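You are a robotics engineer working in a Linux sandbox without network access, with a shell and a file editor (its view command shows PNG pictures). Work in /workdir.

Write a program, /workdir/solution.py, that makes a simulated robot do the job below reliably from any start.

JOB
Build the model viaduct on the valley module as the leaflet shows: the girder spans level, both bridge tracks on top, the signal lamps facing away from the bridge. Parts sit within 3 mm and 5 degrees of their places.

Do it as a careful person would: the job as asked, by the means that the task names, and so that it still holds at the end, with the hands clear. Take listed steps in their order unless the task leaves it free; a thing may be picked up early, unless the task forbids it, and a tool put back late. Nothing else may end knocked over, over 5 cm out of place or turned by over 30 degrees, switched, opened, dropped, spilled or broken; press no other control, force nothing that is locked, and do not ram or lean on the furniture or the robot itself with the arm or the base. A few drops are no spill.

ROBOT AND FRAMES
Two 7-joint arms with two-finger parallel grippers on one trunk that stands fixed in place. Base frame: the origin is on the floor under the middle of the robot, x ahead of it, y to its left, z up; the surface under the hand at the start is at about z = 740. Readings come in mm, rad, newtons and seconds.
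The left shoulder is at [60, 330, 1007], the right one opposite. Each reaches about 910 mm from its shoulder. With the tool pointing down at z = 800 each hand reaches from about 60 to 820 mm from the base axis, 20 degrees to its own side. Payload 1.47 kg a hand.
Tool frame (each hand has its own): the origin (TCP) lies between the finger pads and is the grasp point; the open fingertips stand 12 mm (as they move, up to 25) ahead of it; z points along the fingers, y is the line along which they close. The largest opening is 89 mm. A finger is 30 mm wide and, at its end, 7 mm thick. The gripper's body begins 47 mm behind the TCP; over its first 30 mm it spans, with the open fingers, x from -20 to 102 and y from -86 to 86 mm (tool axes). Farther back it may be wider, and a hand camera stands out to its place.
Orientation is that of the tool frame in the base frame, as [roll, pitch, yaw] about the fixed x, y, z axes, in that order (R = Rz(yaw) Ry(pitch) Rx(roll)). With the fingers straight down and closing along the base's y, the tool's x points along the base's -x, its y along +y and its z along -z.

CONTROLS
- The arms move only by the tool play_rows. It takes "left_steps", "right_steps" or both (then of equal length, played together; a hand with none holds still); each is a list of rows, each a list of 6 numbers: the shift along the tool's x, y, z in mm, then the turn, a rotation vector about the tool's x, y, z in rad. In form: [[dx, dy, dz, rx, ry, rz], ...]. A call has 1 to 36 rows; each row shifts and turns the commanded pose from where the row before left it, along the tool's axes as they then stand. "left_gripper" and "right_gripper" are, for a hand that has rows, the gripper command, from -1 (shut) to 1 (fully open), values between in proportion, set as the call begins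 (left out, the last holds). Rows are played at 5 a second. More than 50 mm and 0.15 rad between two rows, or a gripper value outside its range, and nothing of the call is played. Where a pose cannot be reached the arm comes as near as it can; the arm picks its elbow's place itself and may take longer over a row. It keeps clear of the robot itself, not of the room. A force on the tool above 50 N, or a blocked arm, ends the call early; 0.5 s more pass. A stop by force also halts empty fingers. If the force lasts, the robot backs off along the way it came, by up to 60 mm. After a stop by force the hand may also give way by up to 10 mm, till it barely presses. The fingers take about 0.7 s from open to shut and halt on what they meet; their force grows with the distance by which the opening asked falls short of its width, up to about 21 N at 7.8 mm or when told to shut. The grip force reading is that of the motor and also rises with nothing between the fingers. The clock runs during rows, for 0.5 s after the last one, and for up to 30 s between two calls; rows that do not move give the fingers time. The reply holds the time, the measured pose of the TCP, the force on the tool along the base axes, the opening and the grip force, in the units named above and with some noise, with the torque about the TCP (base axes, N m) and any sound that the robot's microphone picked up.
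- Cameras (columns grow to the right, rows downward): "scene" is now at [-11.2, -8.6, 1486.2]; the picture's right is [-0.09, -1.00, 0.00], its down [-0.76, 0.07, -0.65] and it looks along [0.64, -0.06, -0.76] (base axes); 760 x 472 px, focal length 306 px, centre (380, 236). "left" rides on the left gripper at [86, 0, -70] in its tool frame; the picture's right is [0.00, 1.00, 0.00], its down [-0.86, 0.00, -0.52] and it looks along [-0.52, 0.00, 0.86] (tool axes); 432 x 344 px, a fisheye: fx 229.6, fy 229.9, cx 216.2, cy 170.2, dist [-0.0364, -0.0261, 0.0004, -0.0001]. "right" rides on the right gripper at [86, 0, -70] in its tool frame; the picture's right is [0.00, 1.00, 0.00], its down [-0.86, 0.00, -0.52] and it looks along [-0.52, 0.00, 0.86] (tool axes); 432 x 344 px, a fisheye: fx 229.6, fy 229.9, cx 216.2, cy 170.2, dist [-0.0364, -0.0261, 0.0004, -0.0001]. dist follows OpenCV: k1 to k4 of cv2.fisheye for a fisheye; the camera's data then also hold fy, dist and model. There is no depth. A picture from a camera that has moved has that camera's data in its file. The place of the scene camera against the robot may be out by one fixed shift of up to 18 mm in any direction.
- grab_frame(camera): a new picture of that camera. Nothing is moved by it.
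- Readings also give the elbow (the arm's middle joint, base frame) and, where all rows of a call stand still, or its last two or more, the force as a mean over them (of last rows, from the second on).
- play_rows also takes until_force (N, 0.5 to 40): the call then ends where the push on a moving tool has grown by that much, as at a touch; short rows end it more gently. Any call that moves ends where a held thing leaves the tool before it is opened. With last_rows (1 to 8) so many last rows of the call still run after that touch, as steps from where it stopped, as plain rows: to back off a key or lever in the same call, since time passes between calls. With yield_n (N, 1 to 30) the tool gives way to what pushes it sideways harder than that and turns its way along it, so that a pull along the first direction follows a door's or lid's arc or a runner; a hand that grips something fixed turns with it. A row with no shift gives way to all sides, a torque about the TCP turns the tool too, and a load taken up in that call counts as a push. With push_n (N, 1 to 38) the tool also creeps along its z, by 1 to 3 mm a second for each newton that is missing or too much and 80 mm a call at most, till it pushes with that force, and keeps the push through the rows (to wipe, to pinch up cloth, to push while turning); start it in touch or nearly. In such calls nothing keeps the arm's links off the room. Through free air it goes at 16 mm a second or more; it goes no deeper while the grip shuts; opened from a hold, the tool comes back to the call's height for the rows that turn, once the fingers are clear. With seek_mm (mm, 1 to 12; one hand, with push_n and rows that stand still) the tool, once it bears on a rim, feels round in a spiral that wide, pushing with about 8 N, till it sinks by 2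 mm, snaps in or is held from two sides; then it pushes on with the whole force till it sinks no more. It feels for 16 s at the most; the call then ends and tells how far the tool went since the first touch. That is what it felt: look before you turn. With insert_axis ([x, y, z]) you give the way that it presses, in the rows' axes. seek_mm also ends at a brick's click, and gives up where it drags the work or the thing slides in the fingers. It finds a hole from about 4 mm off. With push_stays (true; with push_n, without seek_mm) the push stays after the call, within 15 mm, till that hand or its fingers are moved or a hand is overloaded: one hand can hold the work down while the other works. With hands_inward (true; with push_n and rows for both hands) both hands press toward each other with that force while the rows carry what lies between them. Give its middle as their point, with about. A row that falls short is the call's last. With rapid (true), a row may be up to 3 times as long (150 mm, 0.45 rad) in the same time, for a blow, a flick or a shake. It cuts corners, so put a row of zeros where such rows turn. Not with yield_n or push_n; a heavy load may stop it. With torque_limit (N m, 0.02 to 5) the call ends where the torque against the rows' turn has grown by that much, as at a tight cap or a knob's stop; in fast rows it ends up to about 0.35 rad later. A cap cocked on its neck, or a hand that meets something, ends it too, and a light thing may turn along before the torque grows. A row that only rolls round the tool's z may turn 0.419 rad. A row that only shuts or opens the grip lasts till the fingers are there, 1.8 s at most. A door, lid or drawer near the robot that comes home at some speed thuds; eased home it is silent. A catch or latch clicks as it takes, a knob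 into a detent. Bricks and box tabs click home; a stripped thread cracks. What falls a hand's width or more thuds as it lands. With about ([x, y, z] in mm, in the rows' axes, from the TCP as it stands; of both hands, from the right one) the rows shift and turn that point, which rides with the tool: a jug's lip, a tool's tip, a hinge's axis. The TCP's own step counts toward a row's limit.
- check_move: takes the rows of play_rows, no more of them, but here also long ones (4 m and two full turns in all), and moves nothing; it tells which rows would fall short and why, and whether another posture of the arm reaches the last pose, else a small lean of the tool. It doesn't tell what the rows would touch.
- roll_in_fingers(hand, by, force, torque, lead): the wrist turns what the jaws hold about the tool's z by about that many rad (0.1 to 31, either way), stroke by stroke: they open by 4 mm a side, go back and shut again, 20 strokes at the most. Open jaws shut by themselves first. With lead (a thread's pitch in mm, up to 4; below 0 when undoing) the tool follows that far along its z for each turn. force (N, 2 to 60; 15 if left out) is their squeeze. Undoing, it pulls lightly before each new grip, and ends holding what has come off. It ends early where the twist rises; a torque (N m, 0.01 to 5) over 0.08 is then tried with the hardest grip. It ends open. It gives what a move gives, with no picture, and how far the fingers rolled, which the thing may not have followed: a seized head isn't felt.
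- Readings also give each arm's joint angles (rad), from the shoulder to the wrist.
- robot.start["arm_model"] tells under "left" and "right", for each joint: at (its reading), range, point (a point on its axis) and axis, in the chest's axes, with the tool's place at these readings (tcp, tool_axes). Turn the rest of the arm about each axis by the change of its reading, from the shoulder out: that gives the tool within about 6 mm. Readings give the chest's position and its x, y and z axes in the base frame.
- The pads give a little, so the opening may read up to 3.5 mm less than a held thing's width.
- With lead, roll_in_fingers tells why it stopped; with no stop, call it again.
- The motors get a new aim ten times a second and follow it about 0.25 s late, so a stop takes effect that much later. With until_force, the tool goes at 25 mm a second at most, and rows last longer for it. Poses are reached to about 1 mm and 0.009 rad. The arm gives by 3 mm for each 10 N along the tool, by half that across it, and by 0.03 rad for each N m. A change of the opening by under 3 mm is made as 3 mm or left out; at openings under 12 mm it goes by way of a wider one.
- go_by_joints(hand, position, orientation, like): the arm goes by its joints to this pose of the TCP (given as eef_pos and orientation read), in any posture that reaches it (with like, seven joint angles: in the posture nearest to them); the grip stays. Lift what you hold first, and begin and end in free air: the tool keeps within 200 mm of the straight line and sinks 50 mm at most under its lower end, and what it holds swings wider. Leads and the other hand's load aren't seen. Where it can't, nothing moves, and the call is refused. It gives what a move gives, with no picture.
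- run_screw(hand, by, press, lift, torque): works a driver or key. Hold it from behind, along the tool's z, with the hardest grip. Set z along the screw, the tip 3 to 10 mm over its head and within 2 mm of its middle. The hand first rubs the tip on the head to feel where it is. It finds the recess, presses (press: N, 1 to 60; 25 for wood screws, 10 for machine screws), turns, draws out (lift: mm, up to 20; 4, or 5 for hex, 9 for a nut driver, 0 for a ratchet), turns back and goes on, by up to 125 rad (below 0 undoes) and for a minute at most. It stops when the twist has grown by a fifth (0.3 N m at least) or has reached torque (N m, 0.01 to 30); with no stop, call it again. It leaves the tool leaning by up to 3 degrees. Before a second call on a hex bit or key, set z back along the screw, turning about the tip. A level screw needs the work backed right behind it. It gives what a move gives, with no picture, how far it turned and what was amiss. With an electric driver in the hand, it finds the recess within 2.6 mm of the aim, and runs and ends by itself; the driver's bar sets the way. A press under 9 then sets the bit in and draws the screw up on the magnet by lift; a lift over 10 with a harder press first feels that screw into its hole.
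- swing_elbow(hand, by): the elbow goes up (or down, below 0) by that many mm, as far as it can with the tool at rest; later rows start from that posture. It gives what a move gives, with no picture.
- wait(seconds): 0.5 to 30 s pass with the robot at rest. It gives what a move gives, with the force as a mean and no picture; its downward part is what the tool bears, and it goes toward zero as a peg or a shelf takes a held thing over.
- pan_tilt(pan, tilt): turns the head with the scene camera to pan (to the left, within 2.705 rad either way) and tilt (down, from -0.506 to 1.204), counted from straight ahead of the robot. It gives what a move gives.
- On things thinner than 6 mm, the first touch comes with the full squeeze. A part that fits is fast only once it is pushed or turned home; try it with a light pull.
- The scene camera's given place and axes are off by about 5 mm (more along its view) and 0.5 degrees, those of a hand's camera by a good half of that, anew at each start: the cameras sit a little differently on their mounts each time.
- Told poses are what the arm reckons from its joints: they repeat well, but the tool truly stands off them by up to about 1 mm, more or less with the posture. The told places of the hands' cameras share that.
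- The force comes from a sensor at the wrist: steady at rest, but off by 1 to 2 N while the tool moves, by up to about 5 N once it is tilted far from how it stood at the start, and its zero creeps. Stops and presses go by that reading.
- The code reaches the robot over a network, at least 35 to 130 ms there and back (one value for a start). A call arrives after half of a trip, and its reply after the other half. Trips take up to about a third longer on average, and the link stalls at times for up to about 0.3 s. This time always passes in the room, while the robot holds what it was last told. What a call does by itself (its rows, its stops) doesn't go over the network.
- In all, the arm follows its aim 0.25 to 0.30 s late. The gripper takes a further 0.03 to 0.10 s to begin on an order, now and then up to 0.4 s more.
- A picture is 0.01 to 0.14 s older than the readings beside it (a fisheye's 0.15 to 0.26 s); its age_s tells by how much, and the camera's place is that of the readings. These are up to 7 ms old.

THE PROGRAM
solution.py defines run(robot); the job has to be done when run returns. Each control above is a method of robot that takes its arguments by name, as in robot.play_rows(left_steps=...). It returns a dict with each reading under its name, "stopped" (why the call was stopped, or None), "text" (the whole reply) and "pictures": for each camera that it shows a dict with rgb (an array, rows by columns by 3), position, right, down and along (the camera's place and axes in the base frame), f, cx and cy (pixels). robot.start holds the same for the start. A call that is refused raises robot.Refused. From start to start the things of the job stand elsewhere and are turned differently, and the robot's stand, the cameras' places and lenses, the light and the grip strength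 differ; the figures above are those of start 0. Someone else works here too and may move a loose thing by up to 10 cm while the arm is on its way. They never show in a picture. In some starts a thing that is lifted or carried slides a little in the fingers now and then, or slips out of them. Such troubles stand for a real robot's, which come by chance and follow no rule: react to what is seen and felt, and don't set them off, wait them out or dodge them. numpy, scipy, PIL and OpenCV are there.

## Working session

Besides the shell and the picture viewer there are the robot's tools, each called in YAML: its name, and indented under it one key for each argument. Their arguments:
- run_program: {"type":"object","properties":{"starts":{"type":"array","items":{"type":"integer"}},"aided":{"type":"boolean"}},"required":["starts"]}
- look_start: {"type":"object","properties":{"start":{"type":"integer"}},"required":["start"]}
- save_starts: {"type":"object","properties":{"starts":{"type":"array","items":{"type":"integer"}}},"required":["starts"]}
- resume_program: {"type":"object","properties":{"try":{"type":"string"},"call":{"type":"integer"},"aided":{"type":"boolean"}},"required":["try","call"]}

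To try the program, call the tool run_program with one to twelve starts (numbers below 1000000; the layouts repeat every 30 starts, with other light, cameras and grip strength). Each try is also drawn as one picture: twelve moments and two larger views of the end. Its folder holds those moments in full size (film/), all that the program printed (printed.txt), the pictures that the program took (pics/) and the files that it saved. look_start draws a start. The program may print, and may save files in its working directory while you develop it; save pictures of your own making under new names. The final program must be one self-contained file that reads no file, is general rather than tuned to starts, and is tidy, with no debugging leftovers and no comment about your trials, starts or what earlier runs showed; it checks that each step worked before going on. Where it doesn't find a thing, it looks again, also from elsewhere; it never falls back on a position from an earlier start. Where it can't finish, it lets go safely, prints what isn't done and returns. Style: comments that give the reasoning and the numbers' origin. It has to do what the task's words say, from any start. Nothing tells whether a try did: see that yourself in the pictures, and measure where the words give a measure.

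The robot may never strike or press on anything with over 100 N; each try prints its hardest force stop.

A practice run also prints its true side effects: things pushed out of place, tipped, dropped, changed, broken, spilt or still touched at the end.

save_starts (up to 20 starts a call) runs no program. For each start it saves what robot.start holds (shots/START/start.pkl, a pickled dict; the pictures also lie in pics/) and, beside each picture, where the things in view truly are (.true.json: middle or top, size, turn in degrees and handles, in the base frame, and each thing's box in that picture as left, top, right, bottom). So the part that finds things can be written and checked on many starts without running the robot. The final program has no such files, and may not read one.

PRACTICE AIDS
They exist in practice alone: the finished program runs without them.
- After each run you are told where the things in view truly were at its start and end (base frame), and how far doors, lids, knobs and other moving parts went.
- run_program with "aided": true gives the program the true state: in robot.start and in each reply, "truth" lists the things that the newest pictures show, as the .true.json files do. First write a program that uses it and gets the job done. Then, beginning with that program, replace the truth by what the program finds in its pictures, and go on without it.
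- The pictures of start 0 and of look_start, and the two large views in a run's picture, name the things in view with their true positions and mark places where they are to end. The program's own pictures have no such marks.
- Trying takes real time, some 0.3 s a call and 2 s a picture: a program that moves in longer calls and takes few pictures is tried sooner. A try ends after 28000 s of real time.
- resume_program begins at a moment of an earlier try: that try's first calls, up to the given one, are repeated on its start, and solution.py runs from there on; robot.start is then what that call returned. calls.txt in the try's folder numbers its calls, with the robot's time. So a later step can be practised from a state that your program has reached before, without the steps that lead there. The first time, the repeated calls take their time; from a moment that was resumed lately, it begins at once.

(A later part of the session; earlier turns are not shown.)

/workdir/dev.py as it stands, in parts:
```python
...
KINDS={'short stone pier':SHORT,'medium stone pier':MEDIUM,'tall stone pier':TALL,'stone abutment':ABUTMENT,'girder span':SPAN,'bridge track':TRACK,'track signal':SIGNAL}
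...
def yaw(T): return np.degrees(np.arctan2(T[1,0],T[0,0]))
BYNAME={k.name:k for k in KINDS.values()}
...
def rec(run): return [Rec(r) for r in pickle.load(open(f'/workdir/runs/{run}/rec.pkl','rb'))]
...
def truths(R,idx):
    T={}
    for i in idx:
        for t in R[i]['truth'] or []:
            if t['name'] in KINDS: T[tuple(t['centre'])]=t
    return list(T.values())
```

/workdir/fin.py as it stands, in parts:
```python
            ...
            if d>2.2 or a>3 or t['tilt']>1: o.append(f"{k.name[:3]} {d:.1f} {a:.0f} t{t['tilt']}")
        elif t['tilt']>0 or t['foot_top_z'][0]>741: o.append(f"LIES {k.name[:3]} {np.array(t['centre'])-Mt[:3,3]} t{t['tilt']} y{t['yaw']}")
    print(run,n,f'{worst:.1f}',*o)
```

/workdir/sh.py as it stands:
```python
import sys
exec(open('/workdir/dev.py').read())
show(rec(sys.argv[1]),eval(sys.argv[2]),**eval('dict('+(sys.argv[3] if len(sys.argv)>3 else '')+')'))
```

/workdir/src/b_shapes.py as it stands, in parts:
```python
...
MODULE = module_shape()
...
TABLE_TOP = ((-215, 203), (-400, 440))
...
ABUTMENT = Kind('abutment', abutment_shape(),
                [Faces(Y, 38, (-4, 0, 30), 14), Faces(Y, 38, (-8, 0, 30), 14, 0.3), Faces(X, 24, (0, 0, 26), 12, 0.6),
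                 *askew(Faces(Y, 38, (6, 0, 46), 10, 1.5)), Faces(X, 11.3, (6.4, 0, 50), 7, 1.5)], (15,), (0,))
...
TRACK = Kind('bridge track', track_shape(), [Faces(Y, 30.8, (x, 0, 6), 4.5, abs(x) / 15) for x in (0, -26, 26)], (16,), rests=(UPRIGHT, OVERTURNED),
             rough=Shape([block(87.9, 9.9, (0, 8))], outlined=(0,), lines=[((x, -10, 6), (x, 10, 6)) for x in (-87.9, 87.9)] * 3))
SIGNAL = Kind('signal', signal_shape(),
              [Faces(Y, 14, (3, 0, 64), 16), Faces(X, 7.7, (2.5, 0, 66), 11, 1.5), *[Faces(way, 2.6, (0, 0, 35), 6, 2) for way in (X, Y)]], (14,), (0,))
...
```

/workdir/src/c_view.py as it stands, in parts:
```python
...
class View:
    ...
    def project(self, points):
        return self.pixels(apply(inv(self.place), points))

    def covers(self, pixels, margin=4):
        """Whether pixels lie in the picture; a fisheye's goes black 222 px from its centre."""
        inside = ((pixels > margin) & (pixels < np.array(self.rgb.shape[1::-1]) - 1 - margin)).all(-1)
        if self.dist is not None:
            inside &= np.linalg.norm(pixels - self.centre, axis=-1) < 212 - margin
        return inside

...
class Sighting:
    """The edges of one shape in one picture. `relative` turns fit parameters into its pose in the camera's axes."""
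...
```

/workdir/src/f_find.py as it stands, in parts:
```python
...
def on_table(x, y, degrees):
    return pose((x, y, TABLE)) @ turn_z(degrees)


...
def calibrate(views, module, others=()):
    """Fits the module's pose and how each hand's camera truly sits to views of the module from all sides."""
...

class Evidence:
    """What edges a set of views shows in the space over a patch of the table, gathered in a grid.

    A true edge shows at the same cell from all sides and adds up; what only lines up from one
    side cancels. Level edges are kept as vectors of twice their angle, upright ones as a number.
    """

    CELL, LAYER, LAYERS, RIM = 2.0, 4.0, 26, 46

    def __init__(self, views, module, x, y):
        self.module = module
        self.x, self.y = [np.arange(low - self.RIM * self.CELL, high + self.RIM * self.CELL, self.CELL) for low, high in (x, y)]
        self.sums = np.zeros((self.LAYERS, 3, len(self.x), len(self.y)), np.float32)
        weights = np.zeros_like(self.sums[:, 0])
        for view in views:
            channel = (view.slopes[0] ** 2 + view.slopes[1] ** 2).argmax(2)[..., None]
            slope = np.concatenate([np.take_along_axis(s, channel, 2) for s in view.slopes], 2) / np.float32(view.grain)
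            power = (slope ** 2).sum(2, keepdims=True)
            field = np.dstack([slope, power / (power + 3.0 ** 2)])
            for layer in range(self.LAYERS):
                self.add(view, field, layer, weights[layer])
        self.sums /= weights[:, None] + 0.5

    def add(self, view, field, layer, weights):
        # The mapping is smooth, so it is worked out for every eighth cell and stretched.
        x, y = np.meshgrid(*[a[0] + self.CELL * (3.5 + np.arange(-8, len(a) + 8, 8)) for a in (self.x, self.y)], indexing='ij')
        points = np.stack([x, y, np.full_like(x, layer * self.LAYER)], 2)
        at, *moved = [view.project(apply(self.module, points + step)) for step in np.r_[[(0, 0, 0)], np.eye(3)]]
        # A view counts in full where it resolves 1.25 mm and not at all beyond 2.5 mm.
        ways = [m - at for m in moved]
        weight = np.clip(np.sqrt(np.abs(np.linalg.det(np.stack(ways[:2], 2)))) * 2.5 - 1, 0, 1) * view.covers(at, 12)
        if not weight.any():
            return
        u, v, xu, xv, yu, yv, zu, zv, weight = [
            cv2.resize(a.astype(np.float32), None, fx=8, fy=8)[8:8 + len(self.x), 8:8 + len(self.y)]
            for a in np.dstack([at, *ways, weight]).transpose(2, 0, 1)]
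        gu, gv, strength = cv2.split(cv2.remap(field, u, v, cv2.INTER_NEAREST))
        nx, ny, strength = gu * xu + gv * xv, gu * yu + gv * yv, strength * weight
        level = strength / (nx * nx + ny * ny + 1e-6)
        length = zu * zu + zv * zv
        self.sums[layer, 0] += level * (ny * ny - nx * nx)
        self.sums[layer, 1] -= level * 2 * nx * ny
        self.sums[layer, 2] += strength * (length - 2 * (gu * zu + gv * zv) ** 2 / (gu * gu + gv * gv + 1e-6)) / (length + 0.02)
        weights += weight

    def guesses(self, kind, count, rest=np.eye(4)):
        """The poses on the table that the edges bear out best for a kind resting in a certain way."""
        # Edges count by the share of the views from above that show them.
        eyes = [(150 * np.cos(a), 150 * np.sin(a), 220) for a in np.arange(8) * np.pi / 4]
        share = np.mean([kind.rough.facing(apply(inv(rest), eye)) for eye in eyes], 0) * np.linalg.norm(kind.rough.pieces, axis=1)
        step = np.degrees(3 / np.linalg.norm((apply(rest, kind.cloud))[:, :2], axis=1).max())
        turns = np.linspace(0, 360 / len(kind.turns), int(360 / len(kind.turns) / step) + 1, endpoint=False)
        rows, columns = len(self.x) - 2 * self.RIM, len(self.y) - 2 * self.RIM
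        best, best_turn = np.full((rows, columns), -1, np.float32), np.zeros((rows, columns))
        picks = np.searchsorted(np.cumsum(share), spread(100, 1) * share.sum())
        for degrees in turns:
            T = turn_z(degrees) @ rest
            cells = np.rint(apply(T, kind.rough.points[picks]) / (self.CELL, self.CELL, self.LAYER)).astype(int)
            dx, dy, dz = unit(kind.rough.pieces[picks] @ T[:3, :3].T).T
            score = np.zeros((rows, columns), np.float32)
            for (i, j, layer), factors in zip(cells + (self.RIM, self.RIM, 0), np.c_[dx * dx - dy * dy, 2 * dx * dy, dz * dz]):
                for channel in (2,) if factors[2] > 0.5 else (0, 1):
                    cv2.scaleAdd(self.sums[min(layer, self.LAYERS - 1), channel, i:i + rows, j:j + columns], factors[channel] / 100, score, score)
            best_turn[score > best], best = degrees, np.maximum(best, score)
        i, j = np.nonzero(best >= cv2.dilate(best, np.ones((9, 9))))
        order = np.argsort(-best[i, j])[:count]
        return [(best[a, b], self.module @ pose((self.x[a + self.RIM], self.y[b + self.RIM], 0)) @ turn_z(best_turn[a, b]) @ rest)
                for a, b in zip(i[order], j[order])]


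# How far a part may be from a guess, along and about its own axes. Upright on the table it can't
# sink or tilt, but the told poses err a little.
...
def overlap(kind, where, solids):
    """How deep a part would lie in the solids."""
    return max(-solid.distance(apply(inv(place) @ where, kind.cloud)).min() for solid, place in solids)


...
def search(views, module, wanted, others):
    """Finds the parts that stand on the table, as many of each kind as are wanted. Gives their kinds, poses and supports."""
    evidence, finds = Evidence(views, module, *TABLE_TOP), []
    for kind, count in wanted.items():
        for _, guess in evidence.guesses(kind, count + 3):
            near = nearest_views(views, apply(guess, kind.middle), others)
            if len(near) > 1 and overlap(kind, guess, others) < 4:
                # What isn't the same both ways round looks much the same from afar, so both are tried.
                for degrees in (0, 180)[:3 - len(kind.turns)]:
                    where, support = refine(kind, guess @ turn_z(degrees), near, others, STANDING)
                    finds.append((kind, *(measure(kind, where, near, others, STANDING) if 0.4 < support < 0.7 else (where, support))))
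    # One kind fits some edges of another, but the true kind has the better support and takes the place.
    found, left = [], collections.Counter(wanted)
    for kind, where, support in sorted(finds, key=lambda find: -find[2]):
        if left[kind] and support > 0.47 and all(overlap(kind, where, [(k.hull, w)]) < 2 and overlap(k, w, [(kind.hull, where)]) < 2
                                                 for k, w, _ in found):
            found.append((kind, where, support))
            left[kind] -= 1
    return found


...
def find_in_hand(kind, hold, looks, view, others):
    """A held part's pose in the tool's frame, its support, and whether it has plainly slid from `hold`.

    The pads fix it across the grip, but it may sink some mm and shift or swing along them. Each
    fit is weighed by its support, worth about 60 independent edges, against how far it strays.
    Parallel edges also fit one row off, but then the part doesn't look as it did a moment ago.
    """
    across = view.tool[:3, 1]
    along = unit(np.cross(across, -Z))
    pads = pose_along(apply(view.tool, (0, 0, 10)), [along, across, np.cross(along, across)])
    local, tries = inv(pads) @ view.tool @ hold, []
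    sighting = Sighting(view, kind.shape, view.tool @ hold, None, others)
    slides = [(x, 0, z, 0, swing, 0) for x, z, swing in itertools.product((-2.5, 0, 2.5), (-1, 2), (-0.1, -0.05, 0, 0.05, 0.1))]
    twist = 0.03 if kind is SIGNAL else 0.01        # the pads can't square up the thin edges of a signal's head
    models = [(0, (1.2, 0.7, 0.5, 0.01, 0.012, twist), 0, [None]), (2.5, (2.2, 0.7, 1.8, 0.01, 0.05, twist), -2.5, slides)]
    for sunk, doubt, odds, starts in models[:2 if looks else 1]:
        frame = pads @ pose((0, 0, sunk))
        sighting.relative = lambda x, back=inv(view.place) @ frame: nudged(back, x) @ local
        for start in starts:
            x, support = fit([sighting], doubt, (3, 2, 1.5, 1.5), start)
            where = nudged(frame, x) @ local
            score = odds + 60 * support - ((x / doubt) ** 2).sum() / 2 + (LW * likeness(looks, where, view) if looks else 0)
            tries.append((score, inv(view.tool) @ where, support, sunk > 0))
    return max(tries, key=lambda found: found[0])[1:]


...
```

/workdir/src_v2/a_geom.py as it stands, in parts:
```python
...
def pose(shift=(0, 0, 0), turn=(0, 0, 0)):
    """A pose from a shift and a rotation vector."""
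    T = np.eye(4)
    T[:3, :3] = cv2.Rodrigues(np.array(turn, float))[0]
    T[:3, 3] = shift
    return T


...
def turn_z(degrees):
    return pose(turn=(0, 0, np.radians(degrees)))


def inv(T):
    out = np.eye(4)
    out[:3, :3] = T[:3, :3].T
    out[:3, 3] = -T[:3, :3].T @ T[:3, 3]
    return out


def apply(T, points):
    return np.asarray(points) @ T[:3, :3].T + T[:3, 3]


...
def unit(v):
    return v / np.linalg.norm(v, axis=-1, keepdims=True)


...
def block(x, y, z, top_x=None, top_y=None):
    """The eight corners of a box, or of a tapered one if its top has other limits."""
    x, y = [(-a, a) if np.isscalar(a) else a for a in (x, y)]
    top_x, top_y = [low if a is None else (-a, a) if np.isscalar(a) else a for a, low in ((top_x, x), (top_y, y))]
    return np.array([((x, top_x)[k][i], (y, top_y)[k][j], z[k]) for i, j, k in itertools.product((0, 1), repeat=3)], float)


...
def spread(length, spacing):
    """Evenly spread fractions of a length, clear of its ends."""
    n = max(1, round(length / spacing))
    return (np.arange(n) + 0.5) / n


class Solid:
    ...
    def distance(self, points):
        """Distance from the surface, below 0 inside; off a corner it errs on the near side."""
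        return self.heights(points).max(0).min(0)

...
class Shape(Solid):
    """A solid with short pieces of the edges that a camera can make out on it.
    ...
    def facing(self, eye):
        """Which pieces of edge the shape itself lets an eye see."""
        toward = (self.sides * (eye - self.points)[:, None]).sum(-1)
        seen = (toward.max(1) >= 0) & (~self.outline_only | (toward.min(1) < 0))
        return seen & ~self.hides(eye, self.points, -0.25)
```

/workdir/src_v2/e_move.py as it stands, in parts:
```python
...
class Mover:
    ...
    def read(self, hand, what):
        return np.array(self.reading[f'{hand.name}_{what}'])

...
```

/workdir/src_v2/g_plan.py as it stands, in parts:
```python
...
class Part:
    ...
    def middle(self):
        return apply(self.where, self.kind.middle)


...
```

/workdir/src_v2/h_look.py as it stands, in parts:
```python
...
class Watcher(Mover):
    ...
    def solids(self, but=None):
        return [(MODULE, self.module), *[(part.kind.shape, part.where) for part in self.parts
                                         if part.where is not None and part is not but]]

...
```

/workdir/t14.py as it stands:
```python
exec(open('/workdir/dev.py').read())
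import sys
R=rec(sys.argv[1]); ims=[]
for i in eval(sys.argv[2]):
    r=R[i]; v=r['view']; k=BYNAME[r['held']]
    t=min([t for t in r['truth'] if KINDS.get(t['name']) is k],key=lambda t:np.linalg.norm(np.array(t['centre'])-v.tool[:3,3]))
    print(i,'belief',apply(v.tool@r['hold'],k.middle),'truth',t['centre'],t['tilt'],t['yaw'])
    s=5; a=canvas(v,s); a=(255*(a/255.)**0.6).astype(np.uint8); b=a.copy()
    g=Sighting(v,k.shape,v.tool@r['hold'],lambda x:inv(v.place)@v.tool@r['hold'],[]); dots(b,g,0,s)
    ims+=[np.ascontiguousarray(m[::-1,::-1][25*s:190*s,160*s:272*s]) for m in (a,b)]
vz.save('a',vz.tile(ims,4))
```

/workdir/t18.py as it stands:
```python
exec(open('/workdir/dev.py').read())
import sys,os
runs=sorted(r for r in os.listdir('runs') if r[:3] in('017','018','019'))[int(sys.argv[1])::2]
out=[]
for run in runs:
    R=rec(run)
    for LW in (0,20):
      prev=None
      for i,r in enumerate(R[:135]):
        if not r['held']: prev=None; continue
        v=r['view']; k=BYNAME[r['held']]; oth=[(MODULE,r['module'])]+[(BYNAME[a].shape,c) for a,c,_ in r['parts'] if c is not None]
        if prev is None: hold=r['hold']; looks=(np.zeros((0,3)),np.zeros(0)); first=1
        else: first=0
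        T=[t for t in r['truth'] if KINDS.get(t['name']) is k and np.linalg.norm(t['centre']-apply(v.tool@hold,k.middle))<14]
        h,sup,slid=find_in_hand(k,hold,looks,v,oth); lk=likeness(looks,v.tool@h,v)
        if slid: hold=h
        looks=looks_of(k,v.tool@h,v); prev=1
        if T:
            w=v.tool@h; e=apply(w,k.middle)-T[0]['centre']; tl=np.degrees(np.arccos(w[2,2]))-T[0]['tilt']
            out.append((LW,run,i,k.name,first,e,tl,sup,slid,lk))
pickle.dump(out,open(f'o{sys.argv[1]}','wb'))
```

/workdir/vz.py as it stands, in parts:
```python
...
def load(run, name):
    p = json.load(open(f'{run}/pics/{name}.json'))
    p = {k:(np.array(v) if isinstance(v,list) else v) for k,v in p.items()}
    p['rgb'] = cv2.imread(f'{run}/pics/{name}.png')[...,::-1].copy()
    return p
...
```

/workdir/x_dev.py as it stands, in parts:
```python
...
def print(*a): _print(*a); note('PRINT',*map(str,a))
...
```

```bash
cd /workdir && python3 - <<'E'
import pickle,numpy as np
np.set_printoptions(precision=1,suppress=True,linewidth=160)
O=pickle.load(open('o0','rb'))+pickle.load(open('o1','rb'))
for run,a,b in (('017_start5',22,28),('017_start3',111,117),('017_start6',69,73),('019_start16',52,57),('019_start12',34,40)):
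    for o in O:
        if o[0] and o[1]==run and a<=o[2]<=b: print(o[1],o[2],o[3],o[4],o[5],f'{o[6]:.1f} {o[7]:.2f} {o[8]} lk {o[9]:.2f}')
print([(o[1][4:],o[2],o[3][:3]) for o in O if o[0] and o[8]])
E
python3 t14.py 017_start5 "[24,25]"; python3 sh.py 019_start16 "[52,53,54,55]" "s=3,n=4,name='b',crop=(140,10,292,220)"
```

```text
017_start5 23 abutment 1 [-1.4 -0.3  1.2] 0.3 0.80 False lk 0.00
017_start5 24 abutment 0 [-0.4  0.5  1.1] 0.2 0.69 False lk 0.51
017_start5 25 abutment 0 [ 0.1 -3.  -2. ] -2.0 0.62 True lk 0.62
017_start5 26 abutment 0 [ 0.1 -3.2 -2.2] -2.1 0.63 False lk 0.76
017_start5 27 abutment 0 [ 0.2 -2.9 -2.6] -1.9 0.64 False lk 0.47
017_start5 28 abutment 0 [ 0.4 -3.6 -1.8] -0.1 0.65 True lk 0.52
017_start3 113 signal 1 [ 1.  -2.1 -0. ] 0.5 0.74 False lk 0.00
017_start3 114 signal 0 [ 1.1 -2.5 -0.3] 0.5 0.70 True lk 0.81
017_start6 70 medium pier 1 [ 0.9  2.1 -1.3] -3.0 0.75 True lk 0.00
017_start6 71 medium pier 0 [ 0.1  2.3 -0.7] -2.5 0.74 False lk 0.79
017_start6 72 medium pier 0 [ 0.1  2.9 -1.3] -2.6 0.74 False lk 0.69
019_start16 53 medium pier 1 [ 0.9 -0.1  4.7] 2.1 0.68 True lk 0.00
019_start16 54 medium pier 0 [ 1.2 -0.3  4.9] -1.9 0.68 False lk 0.91
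019_start16 55 medium pier 0 [ 0.9 -0.6  5. ] 0.7 0.64 False lk 0.90
019_start16 56 medium pier 0 [ 0.6 -0.1  4.6] 0.7 0.62 False lk 0.87
019_start12 34 abutment 1 [ 0.7 -0.4  1.2] 0.2 0.75 False lk 0.00
019_start12 35 abutment 0 [ 1.6 -0.6  0.6] 0.4 0.74 True lk 0.84
019_start12 36 abutment 0 [ 1.  -0.4  1.3] 0.9 0.74 False lk 0.89
019_start12 37 abutment 0 [ 1.7 -0.3  0.8] 0.7 0.75 False lk 0.86
019_start12 38 abutment 0 [ 0.9 -0.4  0.8] 0.7 0.75 False lk 0.89
019_start12 39 abutment 0 [ 1.4 -0.3  0.8] 0.6 0.72 False lk 0.87
019_start12 40 abutment 0 [1.3 0.  0.8] 0.2 0.70 False lk 0.81
[('start2', 47, 'gir'), ('start5', 25, 'abu'), ('start5', 28, 'abu'), ('start5', 29, 'abu'), ('start5', 38, 'abu'), ('start10', 49, 'tal'), ('start10', 133, 'sig'), ('start13', 23, 'abu'), ('start3', 29, 'abu'), ('start3', 67, 'med'), ('start3', 108, 'sig'), ('start3', 114, 'sig'), ('start6', 56, 'abu'), ('start6', 70, 'med'), ('start8', 97, 'bri'), ('start8', 103, 'bri'), ('start9', 59, 'gir'), ('start9', 100, 'sig'), ('start12', 35, 'abu'), ('start16', 53, 'med')]
24 belief [647.5  35.3 856.7] truth [647.0, 35.0, 856.0] 0 91.0
25 belief [646.5  35.5 858.1] truth [647.0, 33.0, 858.0] 7 90.0
```

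View /workdir/v/a.png

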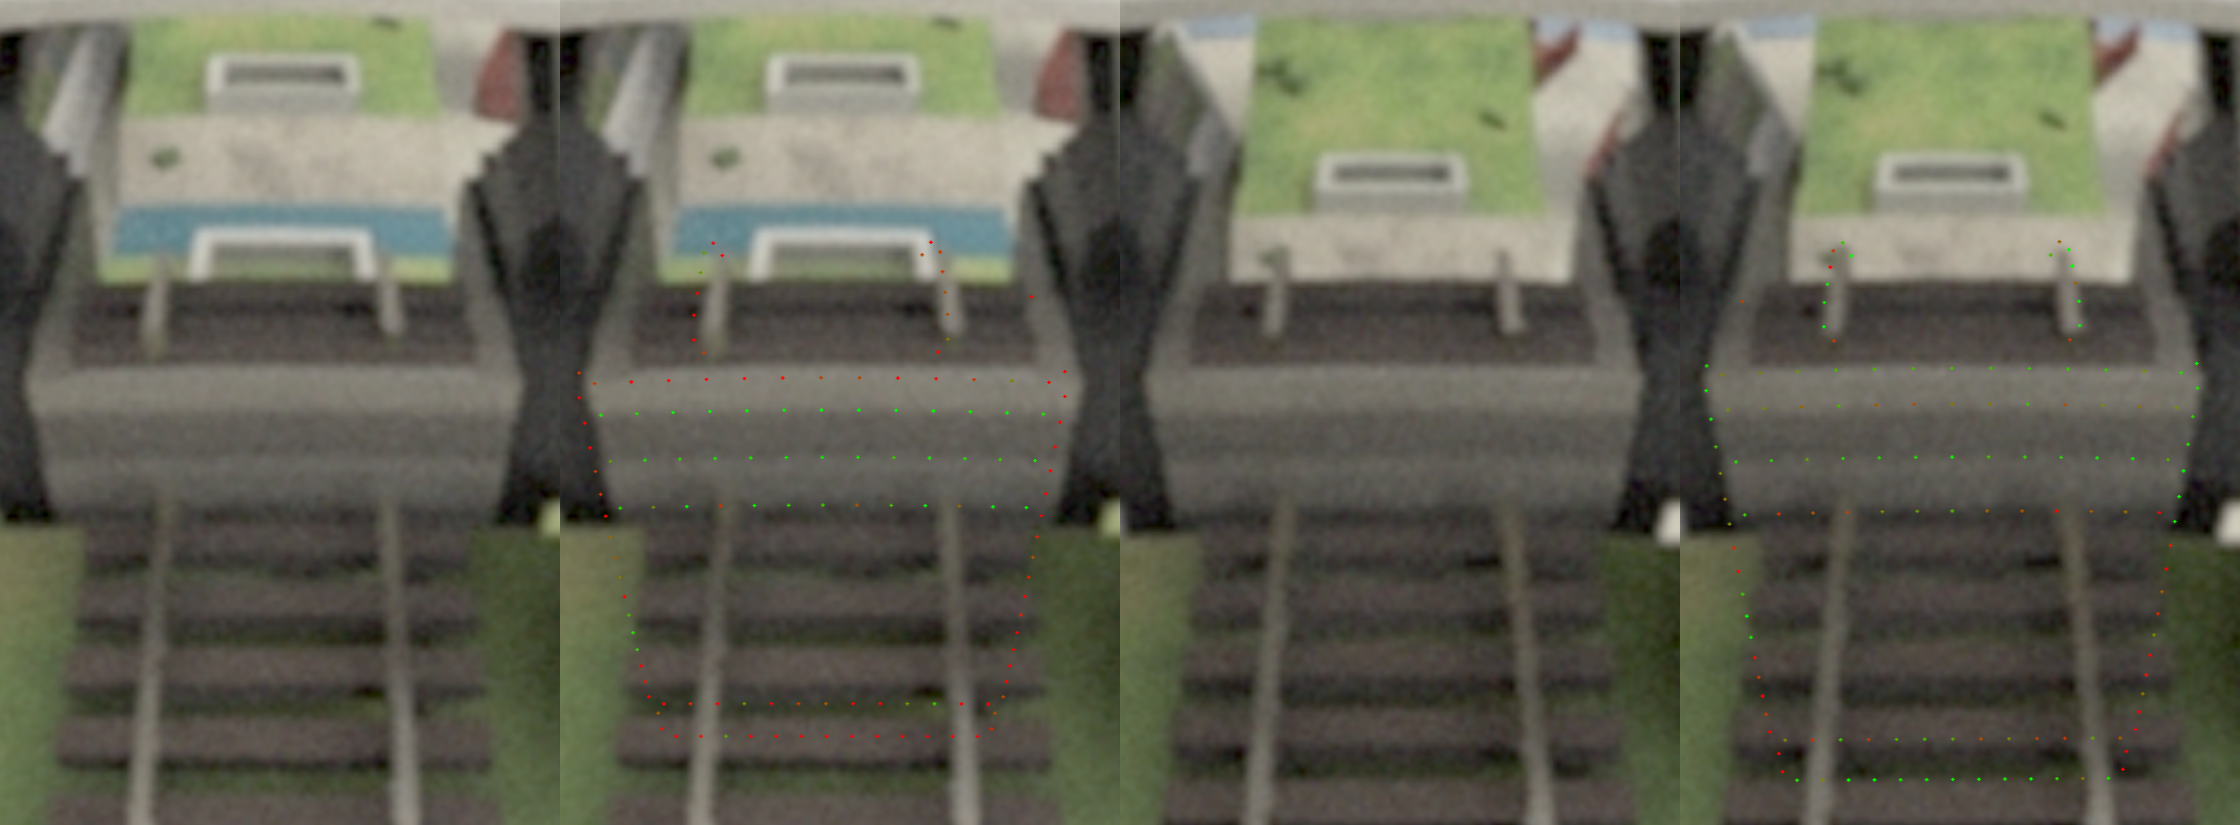

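View /workdir/v/b.png

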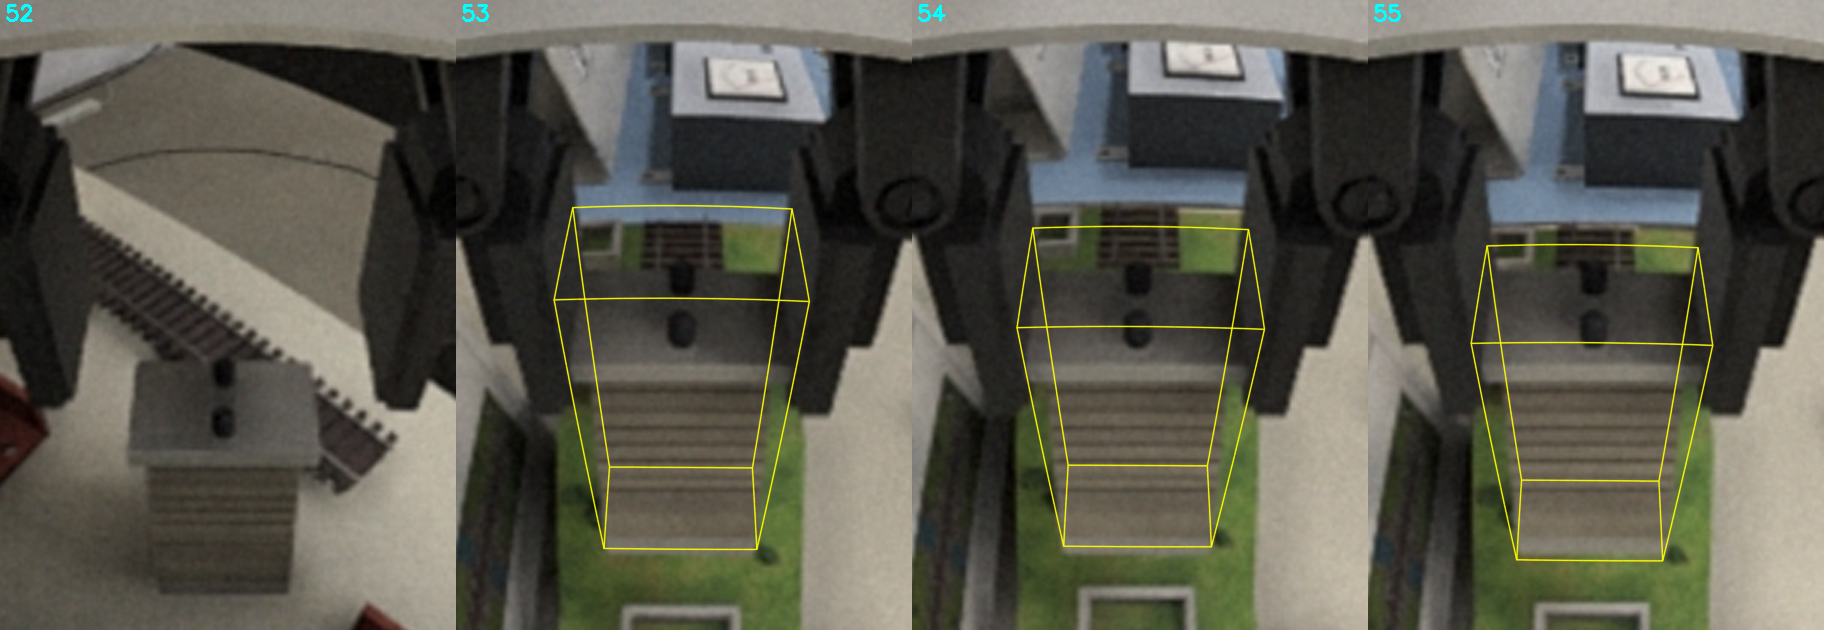

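```bash
cd /workdir && cat > t19.py <<'E'
exec(open('/workdir/dev.py').read())
import sys,os
# parts that changed place while not held
for run in sorted(r for r in os.listdir('runs') if r[:3]>=sys.argv[1] and os.path.exists(f'runs/{r}/rec.pkl')):
    R=rec(run)
    if len(R)<22 or not R[1]['truth']: continue
    M=R[-1]['module']; known={tuple(t['centre']):t for r in R[:21] for t in r['truth'] if t['name'] in KINDS}; lastheld=None
    for i,r in enumerate(R):
        if r['held']: lastheld=(r['held'],i)
        for t in r['truth']:
            if t['name'] not in KINDS or t['foot_top_z'][0]>742 or any(np.linalg.norm(np.subtract(c,t['centre']))<3 and known[c]['name']==t['name'] for c in known): continue
            k=KINDS[t['name']]; known[tuple(t['centre'])]=t
            if any(p[0]==k.name and p[1] is not None and np.linalg.norm(apply(p[1],k.middle)-t['centre'])<5 for p in r['parts']) and lastheld and i-lastheld[1]<3: continue
            o=min((u for u in known.values() if u['name']==t['name'] and u is not t),key=lambda u:np.linalg.norm(np.subtract(u['centre'],t['centre'])))
            w=on_table(*t['centre'][:2],t['yaw']); P=apply(inv(M)@w,k.cloud)
            oth=[(BYNAME[a].hull,c) for a,c,_ in r['parts'] if c is not None and np.linalg.norm(apply(c,BYNAME[a].middle)-o['centre'])>5]
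            print(run[4:],i,k.name[:6],'at',(np.array(t['centre'])-M[:3,3])[:2].round(),'d',np.subtract(t['centre'],o['centre'])[:2],'yaw',o['yaw'],t['yaw'],'tilt',t['tilt'],'wall',int(MODULE.distance(P).min()),'parts',int(-overlap(k,w,oth)) if oth else None)
E
python3 t19.py 015
```

```text
start2 65 girder at [ -72. -241.] d [-43.  69.] yaw -35.0 -41.0 tilt 90 wall 9 parts 52
start5 58 medium at [-142.  147.] d [-308. -115.] yaw 34.0 -177.0 tilt 97 wall 78 parts 18
start6 81 girder at [-121.  152.] d [ -2. -15.] yaw -95.0 -92.0 tilt 0 wall 55 parts 7
start8 68 girder at [  39. -329.] d [-67. -14.] yaw -43.0 -57.0 tilt 0 wall 56 parts 70
start11 24 bridge at [-178. -130.] d [ -5. -29.] yaw -84.0 -85.0 tilt 0 wall 105 parts 15
start15 78 girder at [  20. -337.] d [-69. -46.] yaw 43.0 43.0 tilt 0 wall 69 parts 18
start16 110 bridge at [-100.  180.] d [74. 63.] yaw -91.0 -92.0 tilt 0 wall 31 parts 16
start17 44 abutme at [-141.  139.] d [  11. -215.] yaw 32.0 -112.0 tilt 77 wall 69 parts -7
start17 44 girder at [-125.  192.] d [ 1. 27.] yaw -79.0 -83.0 tilt 0 wall 56 parts 21
```

```bash
cd /workdir && python3 - <<'E'
p='src/f_find.py'; s=open(p).read()
s=s.replace("(LW * likeness","(20 * likeness")
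old=s[s.index("    slides = [(x, 0, z"):s.index("        frame = pads @ pose((0, 0, sunk))")]
new='''    slides = [(x, 0, z, 0, swing, 0) for x, z, swing in itertools.product((-2.5, 0, 2.5), (-1, 2), (-0.1, -0.05, 0, 0.05, 0.1))]
    twist = 0.03 if kind is SIGNAL else 0.01        # the pads can't square up the thin edges of a signal's head
    models = [(0, (1.2, 0.7, 0.5, 0.01, 0.012, twist), 0, [None]),
              (2.5, (2.2, 0.7, 1.8, 0.01, 0.05, twist), -2.5, slides), (8, (3, 0.7, 2.2, 0.01, 0.07, twist), -5, slides)]
    for sunk, doubt, odds, starts in models if looks else models[:1]:
'''
s=s.replace(old,new); open(p,'w').write(s)
E
sed -i 's/for LW in (0,20)/for LW in (20,)/' t18.py; export OMP_NUM_THREADS=1; time (python3 -W ignore t18.py 0 & python3 -W ignore t18.py 1; wait); python3 t18s.py | head -8; cat t1.py t2.py
```

```text
20 532 slid 20 bad 13
   017_start5 25 abutment 0 [ 0.1 -3.  -2. ] -2.0 0.62 True lk 0.62
   017_start3 114 signal 0 [ 1.1 -2.5 -0.3] 0.5 0.70 True lk 0.81
   017_start6 70 medium pier 1 [ 0.9  2.1 -1.3] -3.0 0.75 True lk 0.00
abutment [27.1 56.3 81.7 98.8] [48.2 52.2 74.5 83.8]
bridge track [89.8 93.5 95.9 98.2] [80.3 82.2 86.2 89.5]
girder span [56.3 67.6 85.7 94. ] [62.4 67.3 73.1 82.8]
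medium pier [71.  76.9 86.2 92.4] [69.4 73.5 77.5 81.9]
exec(open('/workdir/dev.py').read())
import sys
for run in sys.argv[1:]:
    R=rec(run); idx=range(1,21); V=[R[i]['view'] for i in idx]; H={n:H_(n) for n in('left','right')}
    for i in idx: R[i]['view'].hand=H[R[i]['hand']]
    M,sup=calibrate(V,R[1]['module']); T=[(KINDS[t['name']],on_table(*t['centre'][:2],t['yaw'])) for t in truths(R,idx)]
    t=time.time(); o=[]
    for k,W,s in search(V,M,collections.Counter(k for k,_,_ in STEPS),[(MODULE,M)]):
        d,P=min([(np.linalg.norm(W[:2,3]-P[:2,3]),P) for kk,P in T if kk is k],key=lambda a:a[0]); a=(yaw(W)-yaw(P)+90)%(360/len(k.turns))-90
        o.append(f'{k.name[:3]}{s*100:.0f}'+(f'({d:.1f},{a:.0f})' if d>1.5 or abs(a)>2 else ''))
    print(run,len(o),*o,round(time.time()-t),'s')
exec(open('/workdir/dev.py').read())
import tr,sys
def layout(s):
    st=pickle.load(open(f'shots/{s}/start.pkl','rb'))
    W,_=find_module(View(st['pictures']['scene']),on_table(600,0,0),250,10)
    M=on_table(round((W[0,3]-547)/50)*50+547,round((W[1,3]+40)/50)*50-40,0)
    return st,M,[Part(KINDS[t['name']],on_table(*t['centre'][:2],t['yaw'])) for t in tr.truth(s) if t['name'] in KINDS]
def desc(m):
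    if not np.isfinite(m.cost): return 'X'
    return f"{m.part.kind.name[:3]}{m.hand.name[0]}{m.grip.width:.0f}/{np.degrees(np.arccos(-(m.part.where@m.grip.tool)[2,2].clip(-1,1))):.0f}:{m.cost:.1f}"+('' if m.seated else 'T')+(f"G{gap(m.grip.tool,m.grip.onset)[1]:.0f}" if gap(m.grip.tool,m.grip.onset)[1]>1 else '')
if __name__=='__main__':
  for s in range(int(sys.argv[1]),30,2):
    st,M,parts=layout(s); hands=[Hand(st,n) for n in('left','right')]; o=[]; t=time.time()
    for n,(kind,at,turn) in enumerate(STEPS):
        seat=M@pose(at)@turn_z(turn)
        c=sorted([p for p in parts if p.kind is kind and p.step is None],key=lambda p:-p.where[1,3])
        if not c: o.append('-'); continue
        assert not lying_over(kind,seat,[p for p in parts if p is not c[0]]),n
        for _ in range(3):
            m=Planner(hands,M,parts,c[0]).toward(seat); o.append(desc(m) if m.cost>3.2 or not m.seated else '.')
            if m.seated or not np.isfinite(m.cost): break
            c[0].where=m.goal
        c[0].where=seat; c[0].step=n
    print(s,*o,round(time.time()-t))
real	1m18.317s
user	2m10.693s
sys	0m0.667s
```

```bash
cd /workdir && python3 - <<'E'
p='src/f_find.py'; s=open(p).read()
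old=s[s.index('class Evidence'):s.index('# How far a part may be from a guess')]
new='''class Evidence:
    """What edges a set of views shows in the space over the table, gathered in a grid in the module's frame.

    A true edge shows at the same cell from all sides and adds up; what only lines up from one side
    cancels. Each cell holds a symmetric matrix E, such that d.E.d tells how well an edge along d fits.
    """

    CELL, CORNER, CELLS = np.array([2.0, 2.0, 4.0]), np.array([-304, -496, 0]), (304, 512, 48)
    I, J = np.triu_indices(3)

    def __init__(self, views, module, known):
        self.module = module
        self.sums = np.zeros((self.CELLS[2], 6, *self.CELLS[:2]), np.float32)
        # The mapping is smooth, so it is worked out for the middles of tiles of 8 by 8 cells, and one tile beyond.
        tiles = np.stack(np.meshgrid(*[np.arange(-4.5, n + 8, 8) for n in self.CELLS[:2]], 0, indexing='ij'), -1)[:, :, 0]
        fields = [self.new_edges(view, known) for view in views]
        for layer, sums in enumerate(self.sums):
            weights = 0.5
            for view, field in zip(views, fields):
                at, *moved = [view.project(apply(module, self.CORNER + (tiles + (0, 0, layer)) * self.CELL + step)) for step in (0, X, Y, Z)]
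                ways = ((np.array(moved) - at) @ (1, 1j))[:, 1:-1, 1:-1]
                # A view counts in full where it resolves 1.25 mm and not at all beyond 2.5 mm.
                scale = (np.abs(ways) ** 2).sum(0) / 2 + 1e-6
                weight = np.clip(np.sqrt(scale) * 2.5 - 1, 0, 1) * view.covers(at[1:-1, 1:-1], 12)
                pixels = cv2.resize(at.astype(np.float32), None, fx=8, fy=8)[8:-8, 8:-8]
                edges = cv2.split(cv2.remap(field, pixels, None, cv2.INTER_LINEAR))
                for channel, factor in zip(sums, (ways[self.I] * ways[self.J] * weight / scale).astype(np.complex64)):
                    for edge, share in zip(edges, (factor.real, factor.imag)):
                        cv2.accumulateProduct(edge, share.repeat(8, 0).repeat(8, 1), channel)
                weights = weights + weight
            sums /= weights.repeat(8, 0).repeat(8, 1)

    @staticmethod
    def new_edges(view, known):
        """A picture's edges as vectors of twice their angle and up to 1 long, but for those of the robot and the known solids."""
        field = -((view.slopes[0] + 1j * view.slopes[1]) ** 2).sum(2)
        field /= np.abs(field) + (4 * view.grain) ** 2
        field = np.dstack([field.real, field.imag]).astype(np.float32)
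        for solid, where in known:
            edges = Sighting(view, solid, where, lambda _: inv(view.place) @ where, [other for other in known if other[1] is not where])
            ends = [edges.pixels(None, edges.points + edges.pieces * side) for side in (-0.5, 0.5)]
            cv2.polylines(field, np.rint(np.stack(ends, 1)).astype(np.int32), False, 0, 5)
            if solid is not MODULE:
                for corners in view.project(apply(where, solid.blocks)):
                    cv2.fillConvexPoly(field, cv2.convexHull(np.rint(corners).astype(np.int32)), 0)
        return field

    def scores(self, kind, attitude, low, high):
        """How well the edges bear out a part turned so, with its middle in each of the cells from low up to high."""
        # Edges count by the share of the views from above that show them.
        eyes = [(150 * np.cos(a), 150 * np.sin(a), 220) for a in np.arange(8) * np.pi / 4]
        shape, up = kind.rough, attitude[2, :3]
        share = shown(shape, tuple(up.round(1)))
        picks = np.searchsorted(np.cumsum(share), spread(100, 1) * share.sum())
        cells = np.rint(apply(attitude, shape.points[picks] - kind.middle) / self.CELL + low).astype(int).clip(0, np.subtract(self.CELLS, np.ceil(high - low)).astype(int))
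        ways = unit(shape.pieces[picks] @ attitude[:3, :3].T)
        # From above an upright edge shows at 0.35 of its strength, a level one at 0.83.
        factors = ways[:, self.I] * ways[:, self.J] * np.where(self.I == self.J, 1, 2) / (83 - 48 * ways[:, 2:] ** 2)
        rows, columns, layers = np.ceil(high - low).astype(int)
        score = np.zeros((layers, rows, columns), np.float32)
        for (i, j, k), row in zip(cells, factors.astype(np.float32)):
            for channel in np.flatnonzero(np.abs(row) > 5e-4):
                score += row[channel] * self.sums[k:k + layers, channel, i:i + rows, j:j + columns]
        return score.transpose(1, 2, 0)

    def pose_at(self, kind, attitude, cell):
        return self.module @ pose(self.CORNER + cell * self.CELL) @ attitude @ pose(-kind.middle)

    def standing(self, kind, count):
        """The upright poses on the table that the edges bear out best."""
        low, high = [(np.array([*corner, kind.middle[2]]) - self.CORNER) / self.CELL for corner in np.transpose(TABLE_TOP)]
        step = np.degrees(3 / np.linalg.norm(kind.high[:2]))
        turns = np.linspace(0, 360 / len(kind.turns), int(360 / len(kind.turns) / step) + 1, endpoint=False)
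        scores = np.concatenate([self.scores(kind, turn_z(degrees), low, high + Z / 2) for degrees in turns], 2)
        best = scores.max(2)
        i, j = np.nonzero(best >= cv2.dilate(best, np.ones((9, 9))))
        order = np.argsort(-best[i, j])[:count]
        return [(best[a, b], self.pose_at(kind, turn_z(turns[scores[a, b].argmax()]), low + (a, b, 0))) for a, b in zip(i[order], j[order])]


@functools.lru_cache(None)
def shown(shape, up):
    """How much of each piece of edge the views from above show, when a shape has this side up."""
    frame = Rotation.align_vectors([up], [Z])[0]
    eyes = frame.apply([(150 * np.cos(a), 150 * np.sin(a), 220) for a in np.arange(8) * np.pi / 4])
    return np.mean([shape.facing(eye) for eye in eyes], 0) * np.linalg.norm(shape.pieces, axis=1)


'''
s=s.replace(old,new)
s=s.replace("Evidence(views, module, *TABLE_TOP), []","Evidence(views, module, others), []").replace("evidence.guesses(kind, count + 3)","evidence.standing(kind, count + 3)")
open(p,'w').write(s)
E
cat > t20.py <<'E'
exec(open('/workdir/dev.py').read())
import sys,os
old={}; 
for f in sorted(glob.glob('src_v2/[a-f]_*.py')): exec(open(f).read(),old)
for run in sys.argv[1:]:
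    R=rec(run); idx=range(1,21); V=[R[i]['view'] for i in idx]
    M,sup=calibrate(V,R[1]['module']); T=[(KINDS[t['name']],on_table(*t['centre'][:2],t['yaw'])) for t in truths(R,idx)]
    for name in ('old','new')[int(os.environ.get('NEW',0)):]:
      t=time.time(); o=[]; E=old['Evidence'](V,M,*TABLE_TOP) if name=='old' else Evidence(V,M,[(MODULE,M)]); t1=time.time()-t
      for k in KINDS.values():
        n=sum(kk is k for kk,_ in T); G=E.guesses(k,n+8) if name=='old' else E.standing(k,n+8)
        ok=[any(kk is k and np.linalg.norm(W[:2,3]-P[:2,3])<6 and abs((yaw(W)-yaw(P)+90)%180-90)<15 for kk,P in T) for _,W in G]
        o.append(k.name[:3]+(f'{min(s for (s,_),g in zip(G,ok) if g)*100:.0f}/{max(s for (s,_),g in zip(G,ok) if not g)*100:.0f}r{max(np.flatnonzero(ok))+1-n}' if sum(ok)>=n else 'MISS'))
      print(run[4:],name,*o,round(t1),round(time.time()-t),'s',flush=True)
E
export OMP_NUM_THREADS=1; (python3 -W ignore t20.py 019_start11 019_start12 019_start13 019_start14 > o0 2>&1 & python3 -W ignore t20.py 019_start15 019_start16 019_start17 019_start18 > o1 2>&1; wait); cat o0 o1
```

```text
start11 old sho34/23r0 med27/22r0 tal40/18r0 abu29/24r0 gir64/42r0 bri44/37r0 sig35/23r0 2 2 s
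start11 new sho38/27r0 med31/31r1 tal48/23r0 abu30/28r0 gir59/44r0 bri41/44r3 sig51/30r0 3 5 s
start12 old sho35/24r0 med37/26r0 tal40/17r0 abu27/25r0 gir55/38r0 bri43/40r0 sig30/26r0 2 2 s
start12 new sho28/25r0 med31/28r0 tal39/20r0 abu20/25r2 gir47/44r0 bri39/42r5 sig33/29r0 4 6 s
start13 old sho35/22r0 med32/21r0 tal35/17r0 abu24/26r1 gir54/37r0 bri46/36r0 sigMISS 2 2 s
start13 new sho37/25r0 med30/29r0 tal42/21r0 abu20/20r1 gir49/35r0 bri44/36r0 sig40/34r0 4 6 s
start14 old sho36/18r0 med26/18r0 tal26/18r0 abu31/22r0 gir52/38r0 bri39/37r0 sig34/23r0 2 3 s
start14 new sho39/19r0 med27/24r0 tal32/22r0 abu29/23r0 gir50/37r0 bri37/38r1 sig43/29r0 4 7 s
start15 old sho32/24r0 med40/21r0 tal31/19r0 abu23/23r1 gir53/42r0 bri45/39r0 sig33/26r0 2 2 s
start15 new sho33/27r0 med38/31r0 tal43/23r0 abu18/21r7 gir42/41r0 bri42/41r0 sig34/30r0 3 5 s
start16 old sho34/22r0 med34/19r0 tal38/17r0 abu26/23r0 gir55/38r0 bri44/37r0 sig36/24r0 2 2 s
start16 new sho33/23r0 med36/24r0 tal36/22r0 abu20/19r0 gir48/33r0 bri43/44r1 sig31/30r0 4 6 s
start17 old sho40/21r0 med33/20r0 tal30/18r0 abu32/30r0 gir62/39r0 bri46/40r0 sig40/24r0 2 2 s
start17 new sho44/19r0 med24/20r0 tal31/23r0 abu29/27r0 gir50/35r0 bri43/41r0 sig49/31r0 4 6 s
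start18 old sho38/18r0 med28/19r0 tal26/20r0 abu29/23r0 gir59/36r0 bri47/35r0 sig34/25r0 2 3 s
start18 new sho38/19r0 med32/22r0 tal22/24r1 abu23/20r0 gir46/39r0 bri43/37r0 sig42/31r0 4 6 s
```

```bash
cd /workdir && cat > t21.py <<'E'
exec(open('/workdir/dev.py').read())
import sys,os
src=open('src/f_find.py').read(); variants=eval(open('variants.txt').read())
for run in sys.argv[2:]:
    R=rec(run); idx=range(1,21); V=[R[i]['view'] for i in idx]
    M,sup=calibrate(V,R[1]['module']); T=[(KINDS[t['name']],on_table(*t['centre'][:2],t['yaw'])) for t in truths(R,idx)]
    for name,reps in variants.items():
      s=src
      for a,b in reps: assert a in s,a; s=s.replace(a,b)
      exec(s); E=Evidence(V,M,[(MODULE,M)])
      for k in KINDS.values():
        n=sum(kk is k for kk,_ in T); G=E.standing(k,n+15)
        ok=[any(kk is k and np.linalg.norm(W[:2,3]-P[:2,3])<6 and abs((yaw(W)-yaw(P)+90)%180-90)<15 for kk,P in T) for _,W in G]
        print(name,k.name[:3],*((min(s for (s,_),g in zip(G,ok) if g)/max(s for (s,_),g in zip(G,ok) if not g),max(np.flatnonzero(ok))+1-n) if sum(ok)>=n else (0.5,20)))
E
cat > t21.sh <<'E'
export OMP_NUM_THREADS=1; (python3 -W ignore t21.py 0 019_start11 019_start12 019_start13 019_start14 > o0 2>&1 & python3 -W ignore t21.py 1 019_start15 019_start16 019_start17 019_start18 > o1 2>&1; wait)
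python3 - <<'F'
import numpy as np,collections
D=collections.defaultdict(lambda:collections.defaultdict(list))
for l in open('o0').readlines()+open('o1').readlines():
    w=l.split()
    try: D[w[0]][w[1]].append((float(w[2]),int(w[3])))
    except Exception: print(l,end='')
for n,d in D.items(): print(n,*[f'{k} {np.mean([a for a,_ in v]):.2f} r{max(b for _,b in v)}' for k,v in d.items()])
F
E
cat > variants.txt <<'E'
{'base':[], 'near':[('None, cv2.INTER_LINEAR','None, cv2.INTER_NEAREST')], 't2.5':[('(4 * view.grain)','(2.5 * view.grain)')], 't7':[('(4 * view.grain)','(7 * view.grain)')],
'z60':[('83 - 48 *','83 - 23 *')], 'nomask':[('for solid, where in known:','for solid, where in []:')]}
E
bash t21.sh
```

```text
base sho 1.64 r0 med 1.20 r1 tal 1.65 r1 abu 1.03 r7 gir 1.29 r0 bri 1.03 r5 sig 1.32 r0
near sho 1.63 r0 med 1.19 r0 tal 1.64 r1 abu 1.03 r9 gir 1.29 r0 bri 1.05 r4 sig 1.31 r0
t2.5 sho 1.62 r0 med 1.20 r0 tal 1.59 r1 abu 1.00 r9 gir 1.25 r1 bri 0.97 r5 sig 1.27 r2
t7 sho 1.66 r0 med 1.20 r1 tal 1.77 r1 abu 1.07 r5 gir 1.31 r0 bri 1.02 r20 sig 1.37 r0
z60 sho 1.83 r0 med 1.46 r0 tal 1.69 r0 abu 0.96 r15 gir 1.24 r1 bri 1.03 r4 sig 1.50 r0
nomask sho 1.69 r0 med 1.22 r1 tal 1.63 r1 abu 1.07 r2 gir 1.27 r0 bri 1.04 r4 sig 1.34 r1
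```

```bash
cd /workdir && cat > variants.txt <<'E'
{'nomask':[('for solid, where in known:','for solid, where in []:'),('(4 * view.grain)','(5 * view.grain)'),('83 - 48 *','83 - 35 *')],
'rough':[('for solid, where in known:','for solid, where in []:'),('(4 * view.grain)','(5 * view.grain)'),('83 - 48 *','83 - 35 *'),('class Evidence','ABUTMENT.rough=Shape(ABUTMENT.shape.blocks[:3],sharp=(0,1,2))\nclass Evidence')],
'rough2':[('for solid, where in known:','for solid, where in []:'),('(4 * view.grain)','(5 * view.grain)'),('83 - 48 *','83 - 35 *'),('class Evidence','ABUTMENT.rough=Shape(ABUTMENT.shape.blocks[:3],outlined=(0,1,2))\nTRACK.rough=Shape([block(87.9,13,(3,7))],outlined=(0,))\nclass Evidence')],
'rough3':[('for solid, where in known:','for solid, where in []:'),('(4 * view.grain)','(5 * view.grain)'),('83 - 48 *','83 - 35 *'),('class Evidence','ABUTMENT.rough=Shape(ABUTMENT.shape.blocks[:4],outlined=(0,1,2,3))\nTRACK.rough=TRACK.shape\nclass Evidence')],
}
E
bash t21.sh
```

```text
nomask sho 1.80 r0 med 1.36 r0 tal 1.69 r0 abu 1.04 r2 gir 1.27 r0 bri 0.82 r20 sig 1.48 r0
rough sho 1.80 r0 med 1.36 r0 tal 1.69 r0 abu 1.09 r1 gir 1.27 r0 bri 0.82 r20 sig 1.48 r0
rough2 sho 1.80 r0 med 1.36 r0 tal 1.69 r0 abu 1.02 r5 gir 1.27 r0 bri 1.25 r1 sig 1.48 r0
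rough3 sho 1.80 r0 med 1.36 r0 tal 1.69 r0 abu 1.06 r2 gir 1.27 r0 bri 0.77 r20 sig 1.48 r0
```

```bash
cd /workdir && python3 - <<'E'
p='src/f_find.py'; s=open(p).read()
s=s.replace('(4 * view.grain)','(5 * view.grain)').replace('83 - 48 *','83 - 35 *').replace("shows at 0.35 of its strength, a level one at 0.83.","shows at about half its strength, a level one at 0.83.")
open(p,'w').write(s)
E
cat > variants.txt <<'E'
{f'w{w}':[('for solid, where in known:','for solid, where in []:'),('class Evidence',f'ABUTMENT.rough=Shape(ABUTMENT.shape.blocks[:3],sharp=(0,1,2))\nTRACK.rough=Shape([block(87.9,{w},(3,7))],outlined=(0,))\nclass Evidence')] for w in (11,12,14,15)}
E
bash t21.sh
```

```text
w11 sho 1.80 r0 med 1.36 r0 tal 1.69 r0 abu 1.09 r1 gir 1.27 r0 bri 1.00 r5 sig 1.48 r0
w12 sho 1.80 r0 med 1.36 r0 tal 1.69 r0 abu 1.09 r1 gir 1.27 r0 bri 1.22 r1 sig 1.48 r0
w14 sho 1.80 r0 med 1.36 r0 tal 1.69 r0 abu 1.09 r1 gir 1.27 r0 bri 1.18 r20 sig 1.48 r0
w15 sho 1.80 r0 med 1.36 r0 tal 1.69 r0 abu 1.09 r1 gir 1.27 r0 bri 1.01 r20 sig 1.48 r0
```

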